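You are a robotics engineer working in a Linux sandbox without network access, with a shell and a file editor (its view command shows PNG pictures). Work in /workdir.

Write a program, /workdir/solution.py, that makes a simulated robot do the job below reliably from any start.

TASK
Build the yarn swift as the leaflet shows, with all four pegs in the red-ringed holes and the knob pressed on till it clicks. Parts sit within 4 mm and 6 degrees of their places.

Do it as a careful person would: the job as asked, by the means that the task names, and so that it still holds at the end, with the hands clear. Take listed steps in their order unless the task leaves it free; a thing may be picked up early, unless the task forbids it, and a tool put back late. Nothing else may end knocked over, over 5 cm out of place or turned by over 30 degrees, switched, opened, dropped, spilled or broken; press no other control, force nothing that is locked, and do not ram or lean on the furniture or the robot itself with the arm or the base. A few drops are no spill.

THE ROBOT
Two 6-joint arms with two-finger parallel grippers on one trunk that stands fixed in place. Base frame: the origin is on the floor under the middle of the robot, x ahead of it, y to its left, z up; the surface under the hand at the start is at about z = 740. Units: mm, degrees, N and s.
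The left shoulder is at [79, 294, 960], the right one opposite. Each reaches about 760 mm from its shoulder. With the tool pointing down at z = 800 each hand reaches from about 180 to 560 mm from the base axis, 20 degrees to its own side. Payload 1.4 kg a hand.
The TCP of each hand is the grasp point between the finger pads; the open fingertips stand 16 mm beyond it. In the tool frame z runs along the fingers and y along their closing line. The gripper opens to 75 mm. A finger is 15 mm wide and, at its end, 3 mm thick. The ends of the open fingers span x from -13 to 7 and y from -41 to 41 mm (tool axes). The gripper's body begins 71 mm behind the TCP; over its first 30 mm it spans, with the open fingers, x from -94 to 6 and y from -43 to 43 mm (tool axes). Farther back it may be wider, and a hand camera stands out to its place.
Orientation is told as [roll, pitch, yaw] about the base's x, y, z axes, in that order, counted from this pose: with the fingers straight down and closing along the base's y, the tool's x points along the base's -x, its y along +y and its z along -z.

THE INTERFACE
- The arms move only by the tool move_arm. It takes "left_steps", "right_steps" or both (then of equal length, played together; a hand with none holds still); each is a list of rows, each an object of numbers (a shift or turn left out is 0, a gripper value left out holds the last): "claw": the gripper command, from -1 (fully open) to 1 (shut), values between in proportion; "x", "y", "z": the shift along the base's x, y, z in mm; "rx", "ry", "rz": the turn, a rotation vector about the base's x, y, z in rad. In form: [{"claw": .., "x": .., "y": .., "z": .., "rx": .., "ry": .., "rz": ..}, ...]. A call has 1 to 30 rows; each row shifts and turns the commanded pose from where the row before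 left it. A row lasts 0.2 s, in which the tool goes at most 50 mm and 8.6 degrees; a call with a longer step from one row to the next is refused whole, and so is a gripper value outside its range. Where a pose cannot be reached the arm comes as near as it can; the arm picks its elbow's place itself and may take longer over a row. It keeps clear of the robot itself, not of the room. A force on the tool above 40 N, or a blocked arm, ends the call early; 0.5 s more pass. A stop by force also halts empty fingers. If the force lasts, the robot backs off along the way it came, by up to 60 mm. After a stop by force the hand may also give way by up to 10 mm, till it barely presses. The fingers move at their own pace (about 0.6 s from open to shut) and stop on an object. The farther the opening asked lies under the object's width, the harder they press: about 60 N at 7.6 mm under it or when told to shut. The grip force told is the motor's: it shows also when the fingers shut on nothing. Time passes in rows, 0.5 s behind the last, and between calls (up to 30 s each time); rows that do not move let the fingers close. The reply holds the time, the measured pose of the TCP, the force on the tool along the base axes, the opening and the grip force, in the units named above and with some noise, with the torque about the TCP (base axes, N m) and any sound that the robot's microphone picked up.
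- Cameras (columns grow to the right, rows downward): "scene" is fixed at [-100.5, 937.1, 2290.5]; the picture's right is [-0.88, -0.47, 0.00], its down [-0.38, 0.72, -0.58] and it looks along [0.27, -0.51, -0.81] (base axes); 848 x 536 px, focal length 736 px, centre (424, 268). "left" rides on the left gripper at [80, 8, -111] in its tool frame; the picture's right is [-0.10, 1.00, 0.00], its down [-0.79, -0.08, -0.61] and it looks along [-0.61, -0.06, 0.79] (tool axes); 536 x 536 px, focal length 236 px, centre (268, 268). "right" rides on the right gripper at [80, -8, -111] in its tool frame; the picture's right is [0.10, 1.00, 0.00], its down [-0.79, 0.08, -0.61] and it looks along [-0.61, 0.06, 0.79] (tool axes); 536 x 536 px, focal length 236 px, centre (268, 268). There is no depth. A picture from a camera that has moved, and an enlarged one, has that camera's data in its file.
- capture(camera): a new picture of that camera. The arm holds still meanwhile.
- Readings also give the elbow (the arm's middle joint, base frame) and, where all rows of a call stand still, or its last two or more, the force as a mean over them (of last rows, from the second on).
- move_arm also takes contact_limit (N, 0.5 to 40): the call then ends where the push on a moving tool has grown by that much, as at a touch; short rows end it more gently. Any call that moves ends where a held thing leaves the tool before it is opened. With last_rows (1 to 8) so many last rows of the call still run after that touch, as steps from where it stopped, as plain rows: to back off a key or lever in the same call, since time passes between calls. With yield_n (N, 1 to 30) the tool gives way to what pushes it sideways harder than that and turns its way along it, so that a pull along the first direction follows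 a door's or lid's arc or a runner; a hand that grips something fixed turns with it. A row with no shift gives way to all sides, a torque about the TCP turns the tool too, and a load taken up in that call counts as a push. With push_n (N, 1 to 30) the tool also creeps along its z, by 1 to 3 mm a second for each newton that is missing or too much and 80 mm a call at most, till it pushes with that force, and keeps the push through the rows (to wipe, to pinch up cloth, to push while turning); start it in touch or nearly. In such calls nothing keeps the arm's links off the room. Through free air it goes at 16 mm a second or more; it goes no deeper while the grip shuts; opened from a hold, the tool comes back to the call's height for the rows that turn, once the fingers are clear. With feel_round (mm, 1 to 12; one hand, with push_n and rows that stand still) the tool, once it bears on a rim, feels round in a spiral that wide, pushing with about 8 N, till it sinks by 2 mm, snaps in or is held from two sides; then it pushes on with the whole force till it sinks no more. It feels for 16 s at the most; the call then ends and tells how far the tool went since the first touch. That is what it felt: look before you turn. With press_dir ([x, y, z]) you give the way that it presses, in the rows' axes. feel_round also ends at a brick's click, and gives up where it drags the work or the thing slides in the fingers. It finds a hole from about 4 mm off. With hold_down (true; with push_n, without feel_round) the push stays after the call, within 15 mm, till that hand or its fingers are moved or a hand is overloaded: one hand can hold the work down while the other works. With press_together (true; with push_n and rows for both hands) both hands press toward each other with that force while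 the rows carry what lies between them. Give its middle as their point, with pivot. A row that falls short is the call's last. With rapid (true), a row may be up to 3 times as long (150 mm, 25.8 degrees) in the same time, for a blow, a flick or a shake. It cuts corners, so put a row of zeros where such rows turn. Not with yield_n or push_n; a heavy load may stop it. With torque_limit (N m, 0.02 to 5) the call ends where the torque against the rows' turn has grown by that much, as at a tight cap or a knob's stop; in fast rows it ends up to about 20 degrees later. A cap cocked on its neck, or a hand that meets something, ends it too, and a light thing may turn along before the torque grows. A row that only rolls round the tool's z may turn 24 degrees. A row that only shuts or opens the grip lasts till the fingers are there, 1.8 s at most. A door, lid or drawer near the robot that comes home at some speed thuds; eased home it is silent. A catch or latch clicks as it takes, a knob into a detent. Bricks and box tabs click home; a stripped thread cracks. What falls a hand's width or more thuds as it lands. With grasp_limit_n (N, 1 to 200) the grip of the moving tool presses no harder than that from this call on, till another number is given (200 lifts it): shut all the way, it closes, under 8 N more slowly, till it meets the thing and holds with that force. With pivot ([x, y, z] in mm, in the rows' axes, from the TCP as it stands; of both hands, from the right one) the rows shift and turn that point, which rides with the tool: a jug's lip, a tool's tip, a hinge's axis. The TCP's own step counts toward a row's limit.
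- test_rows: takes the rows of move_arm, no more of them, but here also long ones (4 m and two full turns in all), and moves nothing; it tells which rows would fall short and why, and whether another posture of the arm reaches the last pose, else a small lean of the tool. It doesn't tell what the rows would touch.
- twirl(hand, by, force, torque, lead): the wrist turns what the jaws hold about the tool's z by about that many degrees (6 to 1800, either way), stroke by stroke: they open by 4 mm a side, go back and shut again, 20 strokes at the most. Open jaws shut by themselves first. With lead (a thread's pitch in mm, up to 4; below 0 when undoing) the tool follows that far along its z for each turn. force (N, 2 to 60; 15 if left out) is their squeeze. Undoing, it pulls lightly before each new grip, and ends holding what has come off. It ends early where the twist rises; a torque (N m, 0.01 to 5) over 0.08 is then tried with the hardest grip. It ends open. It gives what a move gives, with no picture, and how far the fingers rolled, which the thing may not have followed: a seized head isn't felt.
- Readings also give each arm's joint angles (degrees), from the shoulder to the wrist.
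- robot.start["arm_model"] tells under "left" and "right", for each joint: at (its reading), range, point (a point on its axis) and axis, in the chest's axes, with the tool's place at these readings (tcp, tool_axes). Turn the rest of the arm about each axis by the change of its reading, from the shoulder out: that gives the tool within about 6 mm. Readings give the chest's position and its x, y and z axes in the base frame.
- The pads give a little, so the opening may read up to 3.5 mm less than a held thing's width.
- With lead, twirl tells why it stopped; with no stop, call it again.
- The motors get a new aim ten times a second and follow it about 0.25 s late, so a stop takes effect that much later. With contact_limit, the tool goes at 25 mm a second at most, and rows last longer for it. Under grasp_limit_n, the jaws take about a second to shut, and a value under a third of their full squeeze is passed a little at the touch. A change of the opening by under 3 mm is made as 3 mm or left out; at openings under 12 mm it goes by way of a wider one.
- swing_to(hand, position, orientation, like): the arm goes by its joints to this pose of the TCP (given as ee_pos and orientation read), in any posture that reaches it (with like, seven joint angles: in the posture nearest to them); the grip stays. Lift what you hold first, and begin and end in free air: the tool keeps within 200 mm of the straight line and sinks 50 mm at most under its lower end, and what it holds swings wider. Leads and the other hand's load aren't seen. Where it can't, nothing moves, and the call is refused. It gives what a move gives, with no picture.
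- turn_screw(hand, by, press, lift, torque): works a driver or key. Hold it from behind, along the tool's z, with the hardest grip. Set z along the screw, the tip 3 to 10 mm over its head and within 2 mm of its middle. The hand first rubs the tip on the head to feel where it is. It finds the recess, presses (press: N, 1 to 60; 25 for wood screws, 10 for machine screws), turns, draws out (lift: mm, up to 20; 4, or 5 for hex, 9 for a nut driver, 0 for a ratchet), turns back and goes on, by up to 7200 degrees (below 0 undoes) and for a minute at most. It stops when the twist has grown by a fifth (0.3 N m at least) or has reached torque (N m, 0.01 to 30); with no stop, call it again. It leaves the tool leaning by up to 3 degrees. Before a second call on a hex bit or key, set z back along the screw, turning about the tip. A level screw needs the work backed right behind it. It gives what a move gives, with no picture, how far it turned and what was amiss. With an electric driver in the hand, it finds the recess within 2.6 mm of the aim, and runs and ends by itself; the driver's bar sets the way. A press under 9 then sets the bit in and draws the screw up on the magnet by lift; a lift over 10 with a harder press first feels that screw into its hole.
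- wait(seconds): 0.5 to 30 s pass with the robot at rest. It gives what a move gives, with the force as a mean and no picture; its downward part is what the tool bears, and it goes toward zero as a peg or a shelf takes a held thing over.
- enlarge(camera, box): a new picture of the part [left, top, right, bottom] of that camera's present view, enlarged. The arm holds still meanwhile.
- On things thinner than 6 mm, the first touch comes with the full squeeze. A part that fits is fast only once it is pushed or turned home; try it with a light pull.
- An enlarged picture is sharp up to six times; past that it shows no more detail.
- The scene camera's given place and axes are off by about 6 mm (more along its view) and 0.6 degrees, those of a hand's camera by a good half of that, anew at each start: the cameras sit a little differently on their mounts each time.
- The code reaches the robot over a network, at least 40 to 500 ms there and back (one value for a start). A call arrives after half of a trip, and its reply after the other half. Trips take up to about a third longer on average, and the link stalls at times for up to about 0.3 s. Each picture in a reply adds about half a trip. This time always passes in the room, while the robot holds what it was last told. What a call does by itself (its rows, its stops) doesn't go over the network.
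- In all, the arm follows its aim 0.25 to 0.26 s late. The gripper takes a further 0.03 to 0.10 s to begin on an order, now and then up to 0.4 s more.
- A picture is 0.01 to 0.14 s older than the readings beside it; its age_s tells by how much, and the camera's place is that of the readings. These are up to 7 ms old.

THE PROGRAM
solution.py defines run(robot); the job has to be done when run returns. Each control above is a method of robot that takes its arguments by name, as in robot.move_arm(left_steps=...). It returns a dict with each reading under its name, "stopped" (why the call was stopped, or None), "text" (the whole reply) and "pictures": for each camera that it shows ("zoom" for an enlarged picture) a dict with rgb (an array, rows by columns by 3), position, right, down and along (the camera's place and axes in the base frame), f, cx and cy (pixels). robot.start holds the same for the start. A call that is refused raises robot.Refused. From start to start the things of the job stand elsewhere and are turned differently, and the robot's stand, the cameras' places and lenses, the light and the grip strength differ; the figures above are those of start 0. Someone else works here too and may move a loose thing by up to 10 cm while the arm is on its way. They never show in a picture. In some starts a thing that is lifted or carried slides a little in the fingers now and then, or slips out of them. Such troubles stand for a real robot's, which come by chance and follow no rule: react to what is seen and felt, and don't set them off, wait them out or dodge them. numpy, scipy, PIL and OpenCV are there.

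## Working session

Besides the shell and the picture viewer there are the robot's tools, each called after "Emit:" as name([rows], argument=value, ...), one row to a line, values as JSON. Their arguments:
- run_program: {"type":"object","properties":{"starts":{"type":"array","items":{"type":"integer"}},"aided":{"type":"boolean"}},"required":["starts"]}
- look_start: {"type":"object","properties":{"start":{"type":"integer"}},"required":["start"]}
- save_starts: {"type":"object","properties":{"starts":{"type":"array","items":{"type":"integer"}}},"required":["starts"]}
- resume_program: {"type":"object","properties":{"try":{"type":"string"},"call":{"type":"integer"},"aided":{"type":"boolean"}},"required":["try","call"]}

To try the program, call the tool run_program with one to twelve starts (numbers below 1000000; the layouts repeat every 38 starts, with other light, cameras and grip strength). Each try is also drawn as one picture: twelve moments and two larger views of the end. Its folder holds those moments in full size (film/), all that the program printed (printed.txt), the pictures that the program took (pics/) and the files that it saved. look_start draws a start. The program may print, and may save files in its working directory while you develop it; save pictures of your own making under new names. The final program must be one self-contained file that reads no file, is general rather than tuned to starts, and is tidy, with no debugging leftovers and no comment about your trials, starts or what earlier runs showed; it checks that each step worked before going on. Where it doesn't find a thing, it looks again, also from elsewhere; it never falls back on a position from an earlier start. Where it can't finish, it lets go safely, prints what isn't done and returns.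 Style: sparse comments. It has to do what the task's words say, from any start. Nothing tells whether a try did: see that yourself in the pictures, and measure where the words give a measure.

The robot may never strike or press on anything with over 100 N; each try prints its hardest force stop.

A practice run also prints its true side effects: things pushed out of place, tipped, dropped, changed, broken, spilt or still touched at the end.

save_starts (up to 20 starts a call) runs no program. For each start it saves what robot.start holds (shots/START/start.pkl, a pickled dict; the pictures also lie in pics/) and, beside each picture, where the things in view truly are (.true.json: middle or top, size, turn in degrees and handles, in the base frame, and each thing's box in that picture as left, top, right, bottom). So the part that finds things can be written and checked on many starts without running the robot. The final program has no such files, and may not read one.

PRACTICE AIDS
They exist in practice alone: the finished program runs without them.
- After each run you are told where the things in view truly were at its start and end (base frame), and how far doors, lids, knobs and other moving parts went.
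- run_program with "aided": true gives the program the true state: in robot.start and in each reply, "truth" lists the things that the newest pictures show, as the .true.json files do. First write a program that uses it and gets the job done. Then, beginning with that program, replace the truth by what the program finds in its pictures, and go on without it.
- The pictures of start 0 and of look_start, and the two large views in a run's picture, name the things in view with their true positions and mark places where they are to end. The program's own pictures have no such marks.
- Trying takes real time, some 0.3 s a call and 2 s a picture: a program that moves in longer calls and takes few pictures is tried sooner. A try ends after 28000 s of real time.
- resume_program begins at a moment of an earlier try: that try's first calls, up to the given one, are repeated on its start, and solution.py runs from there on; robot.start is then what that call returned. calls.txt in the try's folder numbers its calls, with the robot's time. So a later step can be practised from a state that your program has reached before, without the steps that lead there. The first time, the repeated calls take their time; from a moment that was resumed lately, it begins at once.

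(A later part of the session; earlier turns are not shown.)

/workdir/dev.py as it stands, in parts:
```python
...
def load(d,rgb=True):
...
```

```bash
cd /workdir && cat src/50_arm.py src/60_plan.py
```

```text
STICK = np.array([.35, 1.25, .85, .4, .6, .55]) * DEG
PLAY = .12 * DEG
FINGER = np.array([[4.9, .2, 15.7], [-6.1, -.2, 13.6], [6.1, 2.5, 15.2], [6.2, 7.5, -12.5], [6.3, 20, -42.6],
                   [-30.4, .7, -13.7]])
FINGER_EDGES = [(0, 1), (0, 2), (2, 3), (3, 4), (1, 5)]
FINGER_HULLS = [[(5, 0, 16), (-5.5, 0, 16), (5, 2.6, 16), (-5.5, 2.6, 16), (6, 8, -12), (-29, 8, -12), (6, 0, -12),
                 (-29, 0, -12)],
                [(6, 8, -12), (-29, 8, -12), (6, 0, -12), (-29, 0, -12), (6, 1, -66), (6, 27, -58), (6, 27, -71),
                 (-94, 1, -66), (-94, 27, -66), (-55, 1, -36)]]


def on_both_fingers(points, opening):
    return np.array([np.multiply(points, [1, s, 1]) + [0, s * opening / 2, 0] for s in (1, -1)])


def picture_pose(picture):
    return pose(orthonormal(np.array([picture[k] for k in ('right', 'down', 'along')]).T), picture['position'])


def tool_pose(p, yaw=0., lean=0.):
    """Fingers down at p, turned by yaw and leaning ahead by lean."""
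    return pose(rz(yaw) @ rot(np.multiply.outer(lean, [0, -DEG, 0])) @ DOWN, p)


def blend(A, B, s):
    d = gap(B, A) * np.asarray(s, float)[:, None]
    return pose(rot(d[:, 3:]) @ A[:3, :3], A[:3, 3] + d[:, :3])


class Arm:
    def __init__(self, rig, hand):
        self.rig, self.hand, self.cal, self.chain = rig, hand, rig.cal, rig.cal.chains[hand]
        self.eye = nominal_mount(hand)
        self.q, self.way = self.chain.zero, np.zeros(6)
        self.fix, self.fixed_at = np.zeros(6), self.q
        self.read(rig.robot.start)
        self.aim = self.q.copy()
        self.edges = np.array([-STICK, STICK])
        self.holds = self.grip = None

    def read(self, reply):
        h = self.hand
        R = Rotation.from_euler('xyz', reply[h + '_orientation'], degrees=True).as_matrix() @ DOWN
        told = np.array(reply[h + '_joint angles'])[JOINTS] * DEG
        M, J = self.chain.jacobian(told)
        w = np.r_[[1 / .1] * 3, [1 / (.05 * DEG)] * 3] ** 2
        e = gap(pose(R, reply[h + '_ee_pos']), M)
        q = told + np.linalg.solve(J.T @ (J * w[:, None]) + np.eye(6) / (.04 * DEG) ** 2, J.T @ (w * e))
        self.way = np.clip(self.way + (q - self.q) / PLAY, -1, 1)
        self.q, self.opening = q, reply[h + '_opening']

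    def correction(self, q):
        return self.fix * np.exp(-(np.abs(q - self.fixed_at).max(-1, keepdims=True) / (20 * DEG)) ** 2)

    def camera(self, q=None):
        q = self.q if q is None else q
        return self.cal.camera(self.hand, q + self.correction(q), self.way)

    def tool(self, q=None):
        return self.camera(q) @ inv(self.eye)

    def joints(self, M):
        """Motor angles that put the tool at M, and the degrees they have to spare."""
        q, spare = self.cal.motors(self.hand, M @ self.eye, self.way)
        return q - self.correction(q), spare

    def lever(self, point):
        """How the joints shift a point that rides with the tool, and how they turn it."""
        board = self.cal.board()
        _, axes, points = self.chain.frames(self.q + self.cal.bend(self.hand, 0, 0))
        axes, points = axes @ board[:3, :3], apply(inv(board), points)
        return np.r_[np.cross(axes, point - points).T, axes.T]

    def send(self, aims, claw=None, **options):
        poses, rows = self.chain.fk(np.array([self.aim, *aims])), []
        for d in gap(poses[1:], poses[:-1]):
            n = int(max(norm(d[:3]) / 48, norm(d[3:]) / .145)) + 1
            rows += [dict(zip(('x', 'y', 'z', 'rx', 'ry', 'rz'), (d / n).tolist()))] * n
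        if claw is not None:
            rows = [dict(row, claw=float(np.clip(1 - claw / 37.5, -1, 1))) for row in rows]
        self.aim = np.array(aims[-1])
        for i in range(0, len(rows), 30):
            reply = self.rig.call('move_arm', **{self.hand + '_steps': rows[i:i + 30]}, **options)
            if reply['stopped'] or 'out of reach' in reply['text']:
                self.aim = self.q + self.edges.mean(0)
                raise Failed(f'the {self.hand} arm stopped short: {reply["stopped"] or "out of reach"}')
        return reply

    def lead(self, way):
        """How far the command has to run ahead of joints that move this way."""
        return self.edges.mean(0) + way * np.diff(self.edges, axis=0)[0] / 2

    def learn(self, way, before):
        """Learns the friction from where the joints that were to slide came to rest."""
        sign, miss = np.round(way), self.aim - self.q - self.lead(way)
        slid = (self.q - before) * sign > .1 * DEG
        miss = np.where(slid, miss, sign * .2 * DEG) * (sign != 0)
        self.edges += miss * np.where(sign == [[-1], [1]], .55, .35)
        half = np.clip(np.diff(self.edges, axis=0)[0] / 2, .5 * STICK, 1.5 * STICK)
        self.edges = self.edges.mean(0) + np.array([-half, half])

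    def follow(self, qs, speed, claw=None, free=True):
        """Runs along a path of joint angles, easing in and out."""
        qs = np.vstack([self.q, qs])
        poses = self.chain.fk(qs)
        d = gap(poses[1:], poses[:-1])
        run = np.r_[0, np.cumsum(np.maximum(norm(d[:, :3], axis=1), 300 * norm(d[:, 3:], axis=1)) + 1e-6)]
        t = np.linspace(0, 1, int(1.35 * run[-1] / (speed / 5)) + 3)
        s = run[-1] * (t - .35 * np.sin(2 * np.pi * t) / (2 * np.pi))
        qs = np.stack([np.interp(s, run, column) for column in qs.T], 1)
        way, aims, before = np.zeros(6), [], self.q
        for k in range(1, len(qs)):
            step = qs[min(k + 1, len(qs) - 1)] - qs[max(k - 2, 0)]
            way = np.clip(way + step / (.25 * DEG), -1, 1)
            aims.append(qs[k] + self.lead(way))
        self.send(aims + aims[-1:], claw)
        if free:
            self.learn(np.where(np.abs(qs[-1] - qs[-min(4, len(qs))]) > .7 * DEG, way, 0), qs[-min(4, len(qs))])

    def line(self, start, goal):
        n = int(norm(gap(goal, start) * [1, 1, 1, 300, 300, 300]) / 12) + 2
        return self.joints(blend(start, goal, np.linspace(0, 1, n)))[0]

    def move(self, goal, speed=90, claw=None, free=True):
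        self.follow(self.line(self.tool(), goal)[1:], speed, claw, free)

    def slide(self, change, moving, run_up=.45, free=True):
        """Turns the chosen joints by change; small turns stick, so they are made with a run-up."""
        way, rest = np.sign(change) * moving, self.q + self.lead(0)
        back = np.where(np.abs(change) < .35 * DEG, run_up * DEG, 0) * np.abs(way)
        first = self.q - way * back + self.lead(np.where(back > 0, -way, .7 * way))
        last = np.where(moving, self.q + change + self.lead(way), rest)
        before = self.q - way * back
        self.send([first] * (1 + back.any()) + [(first + last) / 2, last, last])
        if free:
            self.learn(way, before)

    def relax(self):
        self.send([self.q + self.lead(0)])

    def settle(self, M, within=1.5, tries=3):
        """Brings all joints near their angles for M."""
        for _ in range(tries):
            change = self.joints(M)[0] - self.q
            moving = np.abs(change) * np.maximum(norm(self.lever(M[:3, 3])[:3], axis=0), 170) > within
            if not moving.any():
                break
            self.slide(change, moving)

    def claw(self, opening):
        return self.send([self.aim], opening)

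    def screens(self, camera):
        T = camera @ inv(self.eye)
        solids = [hull(P) for points in FINGER_HULLS for P in on_both_fingers(points, self.opening)]
        return [placed(solid, T) for solid in solids + [box((-96, -48, -250), (12, 48, -68))]]

    def look(self, at=None, span=None):
        """A picture, enlarged to span mm round the point at, and placed by the board's grid."""
        view = self.rig.picture(self.hand, self.camera(), at, span)
        placed_view, first = view, len(self.cal.views[self.hand]) < 3
        if not view.locate(first) and at is not None:
            placed_view = self.rig.picture(self.hand, self.camera())
            placed_view.locate(first)
        if placed_view.info is not None:
            view.C, view.info = placed_view.C, placed_view.info
            self.cal.learn(self.hand, self.q, self.way, view.C, view.info)
            link = self.chain.ik(self.cal.board() @ view.C @ inv(self.cal.mount(self.hand)))[0]
            self.fix = link - self.q - self.cal.bend(self.hand, self.chain.gravity(self.q), self.way)
            self.fixed_at = self.q
        view.screens = self.screens(view.C)
        return view

    def find_fingers(self, views):
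        """Measures where the camera sits on the hand, from pictures that show the fingers."""
        fingers = Shape('grey', on_both_fingers(FINGER, self.opening)[:, FINGER_EDGES].reshape(-1, 2, 3))
        own = [View(view.picture, self.cal.mount(self.hand), self.hand) for view in views]
        starts = [flat(0, 0, 0)] + [flat(*d) for d in np.r_[np.eye(3), -np.eye(3)] * 4]
        best = max((fit(fingers, M, [4, 4, 5, .35, .35, .35], own, reach=4) for M in starts), key=lambda f: f.support)
        self.eye = inv(best.M) @ self.cal.mount(self.hand)
        return best


class Rig:
    def __init__(self, robot, board):
        self.robot = robot
        self.cal = Calibration({h: Chain(robot.start, h) for h in HANDS}, board)
        self.arms = {h: Arm(self, h) for h in HANDS}

    def call(self, name, **arguments):
        reply = getattr(self.robot, name)(**arguments)
        for arm in self.arms.values():
            if arm.hand + '_ee_pos' in reply:
                arm.read(reply)
        return reply

    def picture(self, camera, C, at=None, span=None):
        whole = View(self.robot.start['pictures'][camera], C, camera)
        rows = whole.size[1]
        half = rows if at is None else max(rows / 12, span / 2 * whole.f / max(whole.depth(np.asarray(at)), 1))
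        if half > .45 * rows:
            return View(self.call('capture', camera=camera)['pictures'][camera], C, camera)
        half = np.round(half * whole.size / rows)
        mid = np.round(np.clip(whole.project(at), half, whole.size - half))
        frame = [int(b) for b in np.r_[mid - half, mid + half]]
        return View(self.call('enlarge', camera=camera, box=frame)['pictures']['zoom'], C, camera)


STEPS = ('lower foot', 'upper foot', 'spindle', 'riser', 'ring', 'lower arm', 'upper arm') + PEGS + ('knob',)
FEET, ARMS = STEPS[:2], STEPS[5:7]
SEATS = {'lower foot': (0, 0), 'upper foot': (0, 90), 'spindle': (5, 0), 'riser': (24, 0), 'ring': (54, 0),
         'lower arm': (62, 45), 'upper arm': (62, 135), 'knob': (82, 0)}
PEG_SEAT = 5.
FINGER_BALLS = np.array([(2, 1, 13, 3), (-4, 1, 12, 3), (2, 2, 5, 4), (-9, 2, 5, 4), (1, 3, -7, 5), (-11, 3, -7, 5),
                         (-22, 3, -8, 5), (-1, 6, -24, 8), (-17, 6, -24, 8), (-34, 6, -26, 8), (-5, 9, -43, 11),
                         (-28, 8, -43, 11), (-50, 6, -45, 10), (-6, 12, -62, 13), (-34, 12, -62, 13),
                         (-60, 10, -64, 13), (-83, 8, -68, 13)], float)
HAND_BALLS = np.array([(x, y, -88, 21) for x in (-8, -44, -78) for y in (-30, 0, 30)] +
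                      [(-44, 0, -130, 36), (-44, 0, -175, 40), (-44, 0, -225, 62), (88, 0, -121, 24), (40, 0, -125, 12)], float)


def hand_balls(opening):
    fingers = on_both_fingers(FINGER_BALLS[:, :3], opening).reshape(-1, 3)
    return np.r_[np.c_[fingers, np.tile(FINGER_BALLS[:, 3], 2)], HAND_BALLS]


def part_balls(name, M=np.eye(4)):
    length, width, height = SHAPES[name].size
    if not SHAPES[name].round:
        r = height / 2
        balls = [(x, y, r, r) for x in np.linspace(r - length / 2 - 2, length / 2 - r + 2, int(length / 16))
                 for y in (r - width / 2, width / 2 - r)]
    elif height > width:
        balls = [(0, 0, z, width / 2) for z in np.linspace(width / 2, height - width / 2, 8)]
    else:
        r = min(height / 2, 8)
        balls = [(*(e[:2] * (width / 2 - r)), z, r) for e in circle(8) for z in {r, height - r}]
    balls = np.array(balls)
    return np.c_[apply(M, balls[:, :3]), balls[:, 3]]


def prism(M, low, high, radius=0.):
    """An obstacle: a box, grown sideways by radius."""
    return M @ flat(*np.add(low, high) / 2), np.subtract(high, low) / 2, radius


def part_prism(name, M):
    length, width, height = SHAPES[name].size
    if SHAPES[name].round:
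        return prism(M, (0, 0, 0), (0, 0, height), width / 2)
    return prism(M, (-length / 2, -width / 2, 0), (length / 2, width / 2, height))


def clearance(poses, balls, prisms):
    X = apply(poses, balls[:, :3]).astype('f4')
    best = np.full(X.shape[:-2], 60.)
    reach = norm(balls[:, :3], axis=1).max() + balls[:, 3].max() + 60
    for M, half, radius in prisms:
        origin = np.maximum(np.abs((poses[..., :3, 3] - M[:3, 3]) @ M[:3, :3]) - half, 0)
        near = norm(origin, axis=-1) < reach + radius
        if near.any():
            d = np.abs((X[near] - M[:3, 3].astype('f4')) @ M[:3, :3].astype('f4')) - half.astype('f4')
            out = np.maximum(d, 0)
            side = np.hypot(out[..., 0], out[..., 1]) - radius
            distance = np.hypot(np.maximum(side, 0), out[..., 2]) + np.minimum(np.maximum(side, d[..., 2]), 0)
            best[near] = np.minimum(best[near], (distance - balls[:, 3]).min(-1))
    return best


def spins(name):
    return pose(rz(np.arange(0, 360, 15 if SHAPES[name].round else 180)))


def grip_width(name):
    return 14. if name in PEGS else SHAPES[name].size[1]


def grips(name):
    """Tool poses in the part's frame, and what each costs."""
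    found = []
    for lean in (0, 12, 24, 36, -12):
        T = tool_pose((0, 0, 0), 0, lean)
        if name in PEGS + ('spindle',):
            found.append((shifted(T, UP * 65 - apply(T, (-2, 0, 5))), 0, lean))
            continue
        tip = {'ring': 1.5, 'riser': 2.5}.get(name, 3.5)
        T = shifted(T, -apply(T, (-1, 0, 10)))
        T = shifted(T, UP * (tip - apply(T, FINGER[:2])[:, 2].min()))
        for x in (0,) if SHAPES[name].round else (34, 48, 65, 85, -48, -65, -85):
            found.append((shifted(T, (x, 0, 0)), max(abs(x) - 34, 0) / 40 + 1.5 * (x < 0), lean))
    return np.array([f[0] for f in found]), np.array([f[1] + (f[2] / 25) ** 2 + (f[2] < 0) * .5 for f in found])


class Plan:
    def __init__(self, cost, arm, pick, grip):
        self.cost, self.arm, self.pick, self.grip = cost, arm, pick, grip


class Planner:
    """Knows where things are and chooses grips, places and routes among them."""

    def __init__(self, rig):
        self.rig, self.things, self.done, self.middle = rig, {}, [], np.zeros(3)

    def fixed(self):
        base, board = inv(self.rig.cal.board()), flat(*self.middle)
        leaflet = board @ pose(rot([0, 29 * DEG, 0]), (205, 0, -6))
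        shoulders = [prism(base @ flat(*arm.chain.point[0, :2]), (0, 0, 850), (0, 0, 1020), 60) for arm in self.rig.arms.values()]
        return [prism(base, (-100, -420, 795), (160, 420, 855)), prism(leaflet, (0, -330, 0), (200, 330, 310))] + shoulders

    def prisms(self, things, *without):
        return self.fixed() + [part_prism(n, M) for n, M in things.items() if n not in without]

    def pose_costs(self, arm, name, grip, M, things, placing):
        """What it costs to hold the part at M by each grip, for each of its like turns."""
        poses = M @ spins(name)[:, None] @ grip
        opening = grip_width(name) + (10 if placing else 14)
        q, spare = arm.joints(poses)
        spare = np.minimum(spare, arm.joints(shifted(poses, UP * (45 if placing else 25)))[1] + 2)
        lowest = apply(poses, on_both_fingers(FINGER[:2], opening).reshape(-1, 3))[..., 2].min(-1)
        ok = (spare > 3) & (lowest > min(M[2, 3], 0) + .5)
        cost = np.full(ok.shape, np.inf)
        if ok.any():
            T, prisms = poses[ok], self.prisms(things, name)
            room = np.min([clearance(shifted(T, UP * h), hand_balls(opening), prisms) + h / 15 for h in (0, 15, 40, 80)], 0)
            sight = apply(T, [(-80., 0, 100)])[:, 0, :2] - self.middle[:2]
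            cost[ok] = np.where(room > 2, (np.maximum(12 - room, 0) / 5) ** 2 + (np.maximum(14 - spare[ok], 0) / 7) ** 2 +
                                (q[ok][:, 5] / 1.6) ** 2 / 2 + np.maximum(np.abs(sight) - BOARD_HALF + 50, 0).sum(1) / 80, np.inf)
        return poses, cost

    def plan(self, name, target=None, things=None, arms=None):
        """The best way to take the part so that it can be put at target, or None."""
        things = self.things if things is None else things
        grip, own = grips(name)
        above = np.array([shifted(things[name], UP * h) for h in (25, 50, 75)])
        if clearance(above, part_balls(name), self.prisms(things, name, 'block')).min() < 3:
            return None
        best = None
        for arm in arms or self.rig.arms.values():
            poses, pick = self.pose_costs(arm, name, grip, things[name], things, False)
            cost = own + pick.min(0)
            if target is not None and np.isfinite(cost).any():
                cost += self.pose_costs(arm, name, grip, target, things, True)[1].min(0)
            k = cost.argmin()
            if cost[k] < (best.cost if best else np.inf):
                best = Plan(cost[k], arm, poses[pick[:, k].argmin(), k], grip[k])
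        return best

    def layout(self, site):
        """Every part's pose in the finished swift; the pegs go from the far holes to the near ones."""
        seats = {name: site @ flat(0, 0, z, turn) for name, (z, turn) in SEATS.items()}
        holes = [seats[arm] @ flat(s * RED_HOLE, 0, PEG_SEAT) for arm in ARMS for s in (1, -1)]
        holes.sort(key=lambda M: -norm(M[:2, 3] - self.things['block'][:2, 3] + [400, 0]))
        return dict(seats, **dict(zip(PEGS, holes)))

    def in_the_way(self, site, things, thorough=True):
        """The loose parts that lie where the swift goes, or that it would shut in."""
        seats, found = self.layout(site), []
        for name in (n for n in STEPS if n not in self.done and n != 'lower foot'):
            earlier = {n: seats[n] for n in STEPS[:STEPS.index(name)]}
            feet = [part_prism(n, seats[n]) for n in FEET if n in earlier]
            if clearance(things[name][None], part_balls(name), feet)[0] < 9:
                found.append(name)
            elif thorough and name not in PEGS + ('spindle',) and not self.plan(name, None, dict(things, **earlier)):
                found.append(name)
        return found

    def site_cost(self, site):
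        seats, things = self.layout(site), dict(self.things)
        moved = self.in_the_way(site, things)
        cost = 4. * len(moved)
        for name in moved:
            del things[name]
        for name in STEPS:
            if name in things and not (name == 'lower foot' and site is things[name]):
                plan = self.plan(name, seats[name], things)
                cost += plan.cost + 3 * (name == 'lower foot') if plan else 25
            things[name] = seats[name]
        return cost

    def choose_site(self):
        """A place for the lower foot that both hands reach and that few parts have to make way for."""
        base, here = inv(self.rig.cal.board()), self.things['lower foot']
        sites = [here] + [flat(*apply(base, (x, y, 746))[:2], 0, turn) for x in range(370, 461, 15)
                          for y in range(-120, 101, 20) for turn in range(0, 180, 15)]
        poses = np.array(sites)
        where = (self.rig.cal.board() @ poses)[:, :2, 3]
        left, right = [norm(where - arm.chain.point[0, :2], axis=1) for arm in self.rig.arms.values()]
        cost = np.maximum(left - 460, 0) / 12 + np.maximum(right - 430, 0) / 12 + np.maximum(400 - where[:, 0], 0) / 15
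        cost += np.maximum(np.abs(poses[:, 0, 3] - self.middle[0]) - 70, 0) / 8 + 2. * (np.arange(len(poses)) > 0)
        feet = np.r_[part_balls(FEET[0]), part_balls(FEET[1], flat(0, 0, 0, 90))]
        arms = np.concatenate([part_balls(n, flat(0, 0, *SEATS[n])) for n in ARMS])
        for name, M in self.things.items():
            if name in STEPS[1:2] + STEPS[3:7] + ('knob', 'block'):
                room = clearance(poses, part_balls(FEET[0]) if name == FEET[1] else feet, [part_prism(name, M)])
                cost += (room < 10) * (100 if name == 'block' else 4) + np.clip(25 - room, 0, 15) / 15
        room = clearance(poses, arms, self.fixed() + [part_prism(n, self.things[n]) for n in PEGS])
        cost += np.maximum(45 - room, 0) / 10 + 100 * (room < 12)
        tried = []
        for k in np.argsort(cost):
            if all(norm(gap(poses[k], poses[j]) * [1, 1, 0, 0, 0, 100]) > 35 for j, _ in tried):
                tried.append((k, self.site_cost(here if k == 0 else poses[k]) + cost[k] / 2))
            if len(tried) == 10:
                break
        k = min(tried, key=lambda t: t[1])[0]
        return here if k == 0 else poses[k]

    def free_spot(self, name, site):
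        """A place on the board from which the part can go on the swift when its turn comes."""
        seats, here = self.layout(site), self.things[name]
        later = dict(self.things, **{n: seats[n] for n in STEPS[:STEPS.index(name)]})
        turns = [0] if SHAPES[name].round else yaw_of(here) + np.arange(-90, 90, 15)
        spots = np.array([flat(*(self.middle[:2] + (x, y)), 0, turn) for x in range(-150, 151, 20)
                          for y in range(-440, 441, 20) for turn in turns])
        room = np.minimum(*[clearance(spots, part_balls(name), self.prisms(t, name)) for t in (self.things, later)])
        cost = norm(gap(spots, here) * [1, 1, 0, 0, 0, 150], axis=1) / 100 + np.maximum(40 - room, 0) / 6
        cost += np.maximum(330 - norm(spots[:, :2, 3] - site[:2, 3], axis=1), 0) / 40
        tried, best = [], (np.inf, None)
        for k in (k for k in np.argsort(cost) if room[k] > 14):
            if all(norm(gap(spots[k], spots[j]) * [1, 1, 0, 0, 0, 150]) > 35 for j in tried):
                tried.append(k)
                onward = self.plan(name, seats[name], dict(later, **{name: spots[k]}))
                there = onward and self.plan(name, spots[k])
                if there and cost[k] + onward.cost + there.cost < best[0]:
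                    best = cost[k] + onward.cost + there.cost, spots[k]
            if len(tried) >= (12 if best[1] is not None else 150):
                break
        if best[1] is None:
            raise Failed(f'no free place for the {name}')
        return best[1]

    def route(self, arm, goal, opening=None):
        """Joint paths up, over and down to the tool pose goal that keep clear of everything."""
        balls, start = hand_balls(max(arm.opening, opening or 0)), arm.tool()
        if arm.holds:
            balls = np.r_[balls, part_balls(arm.holds, arm.grip)]
        other = next(a for a in self.rig.arms.values() if a is not arm)
        prisms = self.prisms(self.things, arm.holds) + [prism(other.tool(), (-100, -60, -290), (110, 60, 16)),
                                                        prism(flat(0, 0), (-900, -900, -50), (900, 900, 0))]
        low = [(apply(T, balls[:, :3])[:, 2] - balls[:, 3]).min() for T in (start, goal)]
        random, best = np.random.default_rng(0), (np.inf, None)
        for detours in (0, 6, 40):
            for level in (0, 35, 55, 85, 115, 145, 175, 205):
                up, down = [arm.line(T, shifted(T, UP * max(level - z, 0))) for T, z in zip((start, goal), low)]
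                if min(clearance(arm.tool(qs[1:]), balls, prisms).min() for qs in (up, down)) < 1:
                    continue
                for _ in range(max(detours, 1)):
                    a, b = up[-1], down[-1]
                    via = a + (b - a) * .5
                    if detours:
                        middle = arm.tool(a + (b - a) * random.uniform())
                        via = arm.joints(nudged(middle, random.normal(size=6) * [60, 60, 30, 0, 0, .4]))[0]
                    over = np.concatenate([np.linspace(p, q, int(np.abs(q - p).max() / (2.5 * DEG)) + 2)
                                           for p, q in ((a, via), (via, b))])
                    tools = arm.tool(over)
                    room = clearance(tools, balls, prisms).min()
                    cost = norm(np.diff(tools[:, :3, 3], axis=0), axis=1).sum() + 12 * (len(up) + len(down)) + level / 4
                    cost += 40 * max(24 - room, 0)
                    if room > 7 and cost < best[0]:
                        best = cost, (up, over, down[::-1]), room
            if best[1] is not None and best[2] > 16:
                break
        if best[1] is None:
            raise Failed(f'no clear way for the {arm.hand} arm')
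        return best[1]
```

```bash
cd /workdir && cat dev_rec.py dev.py ex4.py mont.py t13.py t21.py; ls runs shots | head -80; ls shots/0 shots/0/pics; cat shots/0/pics/*scene.true.json | head -c 2500
```

```text
import pickle, copy
class Recorder:
    def __init__(s, robot):
        s.robot=robot; s.start=robot.start; s.Refused=robot.Refused; s.log=[]; s.notes=[]
        s.log.append(('start',{},s.strip(robot.start)))
    def strip(s,r):
        r=dict(r)
        r['pictures']={c:{k:v for k,v in p.items() if k!='rgb'} for c,p in r.get('pictures',{}).items()}
        return r
    def __getattr__(s,name):
        def f(**k):
            r=getattr(s.robot,name)(**k); s.log.append((name,k,s.strip(r))); return r
        return f
    def save(s): pickle.dump((s.log,s.notes),open('rec.pkl','wb'))
import glob,pickle,os,re,json,time,sys
import numpy as np, cv2
from PIL import Image
from mont import mont
np.set_printoptions(precision=2,suppress=True,linewidth=170)
def load(d,rgb=True):
    log,notes=pickle.load(open(d+'/rec.pkl','rb'))
    files=sorted(glob.glob(d+'/pics/*.png'),key=lambda f:int(os.path.basename(f).split('_')[0]))
    files=[f for f in files if not os.path.basename(f).startswith('000_')]
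    k=0
    for i,(n,a,r) in enumerate(log):
        for c,p in r.get('pictures',{}).items():
            if i==0: p['file']=f'{d}/pics/000_{c}.png'
            else: p['file']=files[k];k+=1
    return log,notes
def pic(log,i,c=None):
    ps=log[i][2]['pictures'];p=dict(ps[c] if c else list(ps.values())[0])
    p['rgb']=np.array(Image.open(p['file']).convert('RGB'));return p
def src(pat='src/*.py'):
    return ''.join(open(f).read() for f in sorted(glob.glob(pat)))
def draw(f,k=0,s=2,pad=30,size=None):
    m=f.marks[k];v=m['view'];uv=v.project(m['X']@f.M[:3,:3].T+f.M[:3,3])
    lo=np.maximum(uv.min(0)-pad,0).astype(int);hi=np.minimum(uv.max(0)+pad,v.size).astype(int)
    if size: s=size/(hi-lo).max()
    im=cv2.resize(v.rgb[lo[1]:hi[1],lo[0]:hi[0]],None,fx=s,fy=s,interpolation=cv2.INTER_CUBIC)
    for p,w in zip((uv-lo)*s-.5,m['weight']): cv2.circle(im,tuple(int(x) for x in p*16),16,(0,255,0) if w>.5 else (255,0,255),-1,cv2.LINE_AA,4)
    return Image.fromarray(im)
def run(robot):
    robot=Recorder(robot)
    try: go(robot)
    finally: robot.save()
def go(robot):
    np.set_printoptions(precision=2,suppress=True,linewidth=170)
    B=flat(430,0,746,0);rig=Rig(robot,B);a=rig.arms['right'];rng=np.random.default_rng(1)
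    a.move(tool_pose([-40,-60,150],20));q0=a.q.copy()
    sg=np.array([1,1,-1,1,1,1.])
    def rec(tag): robot.notes.append((tag,a.aim.copy(),a.q.copy()))
    for tag,n,back,mask in (('A',2,1.,[1]*6),('B',5,1.,[1]*6),('C',2,.6,[0,0,0,1,1,0]),('C1',1,.6,[0,0,0,1,1,0]),('C4',4,.6,[0,0,0,1,1,0])):
        mask=np.array(mask,bool)
        for k in range(10):
            t=q0+rng.uniform(-.4,.4,6)*DEG
            lo=np.where(mask,t-sg*(STICK+back*DEG),a.q);hi=np.where(mask,t+sg*STICK,a.q)
            if k==0 or mask.all(): rest=a.q.copy()
            lo=np.where(mask,lo,rest);hi=np.where(mask,hi,rest)
            a.send([lo,lo]+[lo+(hi-lo)*(i+1)/n for i in range(n)]+[hi]);rec(tag)
    for step in (.08,.2,.35):
        for k in range(8):
            t=a.aim+np.array([1,0,0,1,1,1])*step*DEG*1;a.send([t,t]);rec(f'D{step}')
    a.send([q0,q0]);M=a.chain.fk(q0)
    for k in range(8):
        d=np.r_[rng.uniform(-1,1,2),0]
        a.send([a.chain.ik(shifted(M,d+[0,0,z]),q0)[0] for z in (20,30,30,25,20,15,10,6,3,1,0,0)]);rec('E')
    for k in range(20):
        t=a.aim+np.array([0,1,0,0,0,0])*.1*DEG;a.send([t,t]);rec('F')
import sys
from PIL import Image
def mont(files,out,cols=2,w=None):
    ims=[Image.open(f).convert('RGB') if isinstance(f,str) else f for f in files]
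    if w: ims=[i.resize((w,int(i.height*w/i.width)),Image.LANCZOS) for i in ims]
    W=max(i.width for i in ims);H=max(i.height for i in ims)
    M=Image.new('RGB',(W*cols,H*((len(ims)+cols-1)//cols)))
    for k,i in enumerate(ims): M.paste(i,((k%cols)*W,(k//cols)*H))
    M.save(out)
if __name__=='__main__':
    mont(sys.argv[4:],sys.argv[1],int(sys.argv[2]),int(sys.argv[3]) or None)
from dev import *
exec(src())
data=pickle.load(open('views.pkl','rb'));mounts=pickle.load(open('mounts.pkl','rb'))
def gripper_solids(o):
    F=np.array([[5,0,16],[-5.5,0,16],[5,2.6,16],[-5.5,2.6,16],[5,8,-12],[-29,8,-12],[5,0,-12],[-29,0,-12]])
    G=np.array([[5,8,-12],[-29,8,-12],[5,0,-12],[-29,0,-12],[6,1,-66],[6,27,-60],[6,27,-71],[-94,1,-66],[-94,27,-66],[-55,1,-36]])
    return [hull(P*[1,s,1]+[0,s*o/2,0]) for P in(F,G) for s in(1,-1)]+[box((-94,-45,-150),(8,45,-66))]
def views_of(k):
    s,V,things,_=data[k];out=[]
    for p,C,h,o,*_ in V:
        v=View(p,C,h);T=C@inv(mounts[2*k+HANDS.index(h)]);v.screens=[placed(S,T) for S in gripper_solids(o)];out.append(v)
    return out,things
def best(name,k,n=4,local=(0,0,0)):
    vs,things=views_of(k);M=things[name];c=apply(M,np.array(local)+[0,0,SHAPES[name].size[2]/2])
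    others=[placed(S,things[o]) for o in things if o!=name for S in SHAPES[o].solids]
    ok=[v for v in vs if v.depth(c)>50 and v.inside(v.project(c),40) and not hidden(c[None],v.C[:3,3],v.screens+others,5)[0]]
    ok.sort(key=lambda v:v.depth(c)/v.f);return ok[:n],M,others
if __name__=='__main__':
  ims=[]
  for name in sys.argv[1:]:
    for k in range(4):
        vs,M,others=best(name,k)
        if not vs: continue
        f=fit(SHAPES[name],M,[2,2,.3,.3,.3,2],vs,others,reach=3)
        print(name,k,gap(f.M,M)*[1,1,1,57,57,57],round(f.support,2),[round(v.f/v.depth(M[:3,3]),1) for v in vs])
        ims+=[draw(f,j,size=460,pad=12) for j in range(min(2,len(f.marks)))]
  mont(ims,'pics/a.png',4)
from t20 import *
for k in map(int,sys.argv[1:]) if sys.argv[1:] else range(26):
    P,B=setup(k);site=P.choose_site();seats=P.layout(site);out=[];t0=time.time()
    park={h:inv(B)@tool_pose((250,s*500,965),s*35) for h,s in zip(HANDS,(1,-1))}
    def go(a,T,tag):
        r=P.route(a,T);a.q=r[2][-1];zs=a.tool(np.concatenate(r))[:,2,3];return int(zs.max())
    for h,a in P.rig.arms.items(): a.q=a.joints(park[h])[0]
    def carry(n,M):
        p=P.plan(n,M)
        if not p: out.append('NOPLAN '+n);return
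        a=p.arm;a.opening=grip_width(n)+14
        try:
            go(a,shifted(p.pick,UP*50),'');a.q=a.joints(shifted(p.pick,UP*25))[0];a.holds,a.grip=n,inv(p.grip);a.opening-=14
            poses,c=P.pose_costs(a,n,p.grip[None],M,P.things,True);T=poses[c[:,0].argmin(),0]
            top=max(94-M[2,3],0) if n in('riser','ring')+ARMS else 25
            z=go(a,shifted(T,UP*(top+30)),'');out.append(f'{a.hand[0]}{z}')
            a.holds=None;P.things[n]=M;a.q=a.joints(shifted(T,UP*60))[0];a.opening+=14;go(a,park[a.hand],'')
        except Failed as e: out.append(f'{n}:{e}');a.holds=None;P.things[n]=M;a.q=a.joints(park[a.hand])[0]
    for n in P.in_the_way(site,P.things):
        try: M=P.free_spot(n,site);out.append('%s->%s'%(n,np.r_[M[:2,3]-P.things[n][:2,3],yaw_of(M)-yaw_of(P.things[n])].astype(int)));carry(n,M)
        except Failed as e: out.append(str(e))
    for n in STEPS:
        if not(n=='lower foot' and site is P.things[n]): carry(n,seats[n])
        P.done.append(n)
    print(k,'%.0fs'%(time.time()-t0),' '.join(out),flush=True)
runs:
002_start0
004_start12
004_start4
005_start0
006_start0
006_start1
006_start10
006_start2
007_start1
008_start1
009_start10
010_start1
010_start2

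shots:
0
1
10
11
12
13
14
15
16
17
18
19
2
20
21
22
23
24
25
3
4
5
6
7
8
9
shots/0:
pics
start.pkl

shots/0/pics:
000_left.json
000_left.png
000_left.true.json
000_right.json
000_right.png
000_right.true.json
000_scene.json
000_scene.png
000_scene.true.json
{"time_s": 0.0, "things": [{"name": "lower swift foot", "centre": [579.0, 205.0, 758.0], "size": [240.0, 40.0, 24.0], "yaw": -80.0, "tilt": 0, "foot_top_z": [746.0, 770.0], "box": [285, 271, 339, 359]}, {"name": "upper swift foot", "centre": [419.0, 321.0, 758.0], "size": [240.0, 40.0, 24.0], "yaw": 93.0, "tilt": 0, "foot_top_z": [746.0, 770.0], "box": [311, 332, 376, 428]}, {"name": "swift spindle", "centre": [501.0, -280.0, 795.0], "size": [12.0, 12.0, 89.0], "yaw": -90.0, "tilt": 0, "foot_top_z": [751.0, 840.0], "box": [430, 172, 435, 193]}, {"name": "swift riser", "centre": [500.0, 428.0, 761.0], "size": [42.0, 42.0, 30.0], "yaw": -109.0, "tilt": 0, "foot_top_z": [746.0, 776.0], "box": [280, 390, 299, 412]}, {"name": "bearing ring", "centre": [293.0, 317.0, 749.0], "size": [35.0, 35.0, 8.0], "yaw": 81.0, "tilt": 18, "foot_top_z": [739.0, 759.0], "box": [385, 394, 401, 410]}, {"name": "lower swift arm", "centre": [351.0, 268.0, 755.0], "size": [440.0, 32.0, 18.0], "yaw": -90.0, "tilt": 0, "foot_top_z": [746.0, 764.0], "box": [325, 298, 431, 458]}, {"name": "upper swift arm", "centre": [414.0, -361.0, 755.0], "size": [440.0, 32.0, 18.0], "yaw": 84.0, "tilt": 0, "foot_top_z": [746.0, 764.0], "box": [424, 135, 517, 241]}, {"name": "swift peg", "centre": [501.0, -180.0, 805.0], "size": [18.0, 18.0, 104.0], "yaw": -90.0, "tilt": 0, "foot_top_z": [753.0, 857.0], "box": [411, 192, 418, 218]}, {"name": "swift peg", "centre": [501.0, -230.0, 805.0], "size": [18.0, 18.0, 104.0], "yaw": -90.0, "tilt": 0, "foot_top_z": [753.0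, 857.0], "box": [420, 179, 427, 205]}, {"name": "swift peg", "centre": [501.0, -330.0, 805.0], "size": [18.0, 18.0, 104.0], "yaw": -90.0, "tilt": 0, "foot_top_z": [753.0, 857.0], "box": [437, 155, 444, 181]}, {"name": "swift peg", "centre": [501.0, -380.0, 805.0], "size": [18.0, 18.0, 104.0], "yaw": -90.0, "tilt": 0, "foot_top_z": [753.0, 857.0], "box": [445, 143, 452, 169]}, {"name": "swift knob", "centre": [494.0, 233.0, 757.0], "size": [28.0, 28.0, 22.0], "yaw": -174.0, "tilt": 0, "foot_top_z": [746.0, 768.0], "box": [331, 331, 343, 343]}, {"name": "blue project board", "centre": [481.0, 30.0, 743.0], "size": [960.0, 370.0, 6.0], "yaw": -90.0, "tilt": 0, "foot_top_z": [740.0, 746.0], "box": [209, 138, 524, 476]}, {"name": "peg block", "centre": [501.0, -280.0, 756.0], "size": [250.0, 50.0, 20.0], "yaw": -90.0, "tilt": 0, "foot_top_z": [746.0, 766.0], "box": [402, 159, 460, 230]}]}
```

View /workdir/start0/pics/000_scene.png

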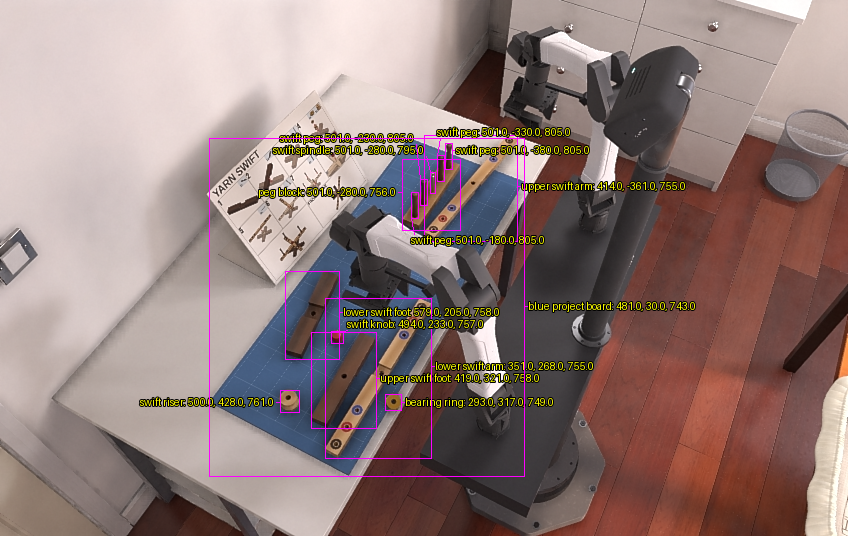

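```bash
cd /workdir && cat t20.py; cat ex3.py | head -60; python -c "
import pickle
s=pickle.load(open('shots/0/start.pkl','rb'));print(s.keys())
L=pickle.load(open('layouts.pkl','rb'));print(type(L),len(L))
"
```

```text
from dev import *
exec(src('src/[1-6]*.py'))
L=pickle.load(open('layouts.pkl','rb'))
class R: pass
def setup(k):
    r=R();r.start=pickle.load(open(f'shots/{k}/start.pkl','rb'));B,things=L[k];rig=Rig(r,B);P=Planner(rig);P.things=dict(things);return P,B
if __name__=='__main__':
  for k in map(int,sys.argv[1:]) if sys.argv[1:] else range(26):
    P,B=setup(k);t=time.time();site=P.choose_site();S=B@site
    seats=P.layout(site);th=dict(P.things);mv=P.in_the_way(site,th);out=[]
    for n in mv: del th[n]
    for n in STEPS:
        if n in th:
            p=P.plan(n,seats[n],th);out.append('%s%.1f/%d'%(p.arm.hand[0],p.cost,round(np.arcsin(p.grip[0,2])/DEG)) if p else 'NONE')
        else: out.append('-')
        th[n]=seats[n]
    print(k,'%.0fs'%(time.time()-t),S[:2,3].astype(int),int(yaw_of(S)),'stay'*(site is P.things['lower foot']),mv,' '.join(out),flush=True)
def run(robot):
    robot=Recorder(robot)
    try: go(robot)
    finally: robot.save()
def go(robot):
    np.set_printoptions(precision=2,suppress=True,linewidth=170)
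    tr=robot.start['truth'];b=[t for t in tr if 'board' in t['name']][0]
    B=flat(*b['centre'][:2],746,b['yaw']+90);rig=Rig(robot,B);L,R=rig.arms['left'],rig.arms['right']
    def where(n,k=0): return apply(inv(B),[t for t in tr if t['name']==n][k]['centre'])
    def note(tag,v): robot.notes.append((tag,len(robot.log)-1,v.C,{h:(a.tool(),a.opening) for h,a in rig.arms.items()}));print(tag,len(robot.log)-1,v.info is not None)
    for a,s in((L,1),(R,-1)):
        a.look()
        for p,y,l in(([-100,s*330,190],s*30,0),([0,s*330,170],-s*40,20),([-30,s*200,160],-s*70,0),([-80,s*250,170],0,10)):
            a.move(tool_pose(p,y,l));v=a.look()
    for o in(75,50,25,0):
        for a in(L,R):
            a.claw(o);note(f'fingers{o}',a.look(a.tool()[:3,3],110))
    def pick(a,p,yaw=0,lean=0,o=40):
        M=tool_pose(p,yaw,lean)
        a.move(shifted(M,[0,0,70]),claw=1-o/37.5);a.look();a.move(shifted(M,[0,0,25]));a.look(p,160)
        a.move(M,speed=60);a.settle(M);print('err',gap(M,a.tool()),a.edges/DEG);note('before',a.look(p,130))
        a.claw(0,grasp_limit_n=25);note('held',a.look(p,130));print(a.opening)
        a.move(shifted(M,[0,0,50]),speed=50);return M
    def show(a,o,s,drop):
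        M=tool_pose([-40,s*20,150+drop],-s*10);a.move(shifted(a.tool(),[0,0,40]),M);p=M[:3,3]-[0,0,drop]
        note('own',a.look(p,140));note('ownzoom',a.look(p,50))
        o.move(tool_pose([-50,-s*110,215],s*85,75));a.look()
        note('wide',o.look());note('side',o.look(p+[0,0,drop/2],150));note('sidezoom',o.look(p,50));note('tcp',o.look(M[:3,3],70))
        o.move(tool_pose([-80,-s*250,190]))
    def back(a,M):
        a.move(shifted(M,[0,0,90]),shifted(M,[0,0,20]));a.settle(shifted(M,[0,0,20]));a.move(M,speed=25);note('back',a.look(M[:3,3],150));a.claw(40);a.move(shifted(M,[0,0,90]))
    p=where('swift peg');M=pick(R,p+[0,0,25]);show(R,L,-1,77);back(R,M)
    p=where('swift spindle');M=pick(R,p+[0,0,22],-70*0,o=30);show(R,L,-1,66);back(R,M)
    R.move(tool_pose([-80,-250,190]))
    p=where('swift knob');M=pick(L,p+[0,0,7],o=50);show(L,R,1,18)
    L.move(tool_pose([-40,40,200],-80,70));R.move(tool_pose([-40,-70,235],85,70));note('under',R.look());note('under',R.look(L.tool()[:3,3],60))
dict_keys(['stopped', 'text', 'time', 'left_ee_pos', 'left_orientation', 'left_contact_force', 'left_wrist_torque', 'left_opening', 'left_gripper_force', 'left_joint angles', 'left_elbow', 'right_ee_pos', 'right_orientation', 'right_contact_force', 'right_wrist_torque', 'right_opening', 'right_gripper_force', 'right_joint angles', 'right_elbow', 'chest position', 'chest axes', 'pictures', 'arm_model'])
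<class 'list'> 26
```

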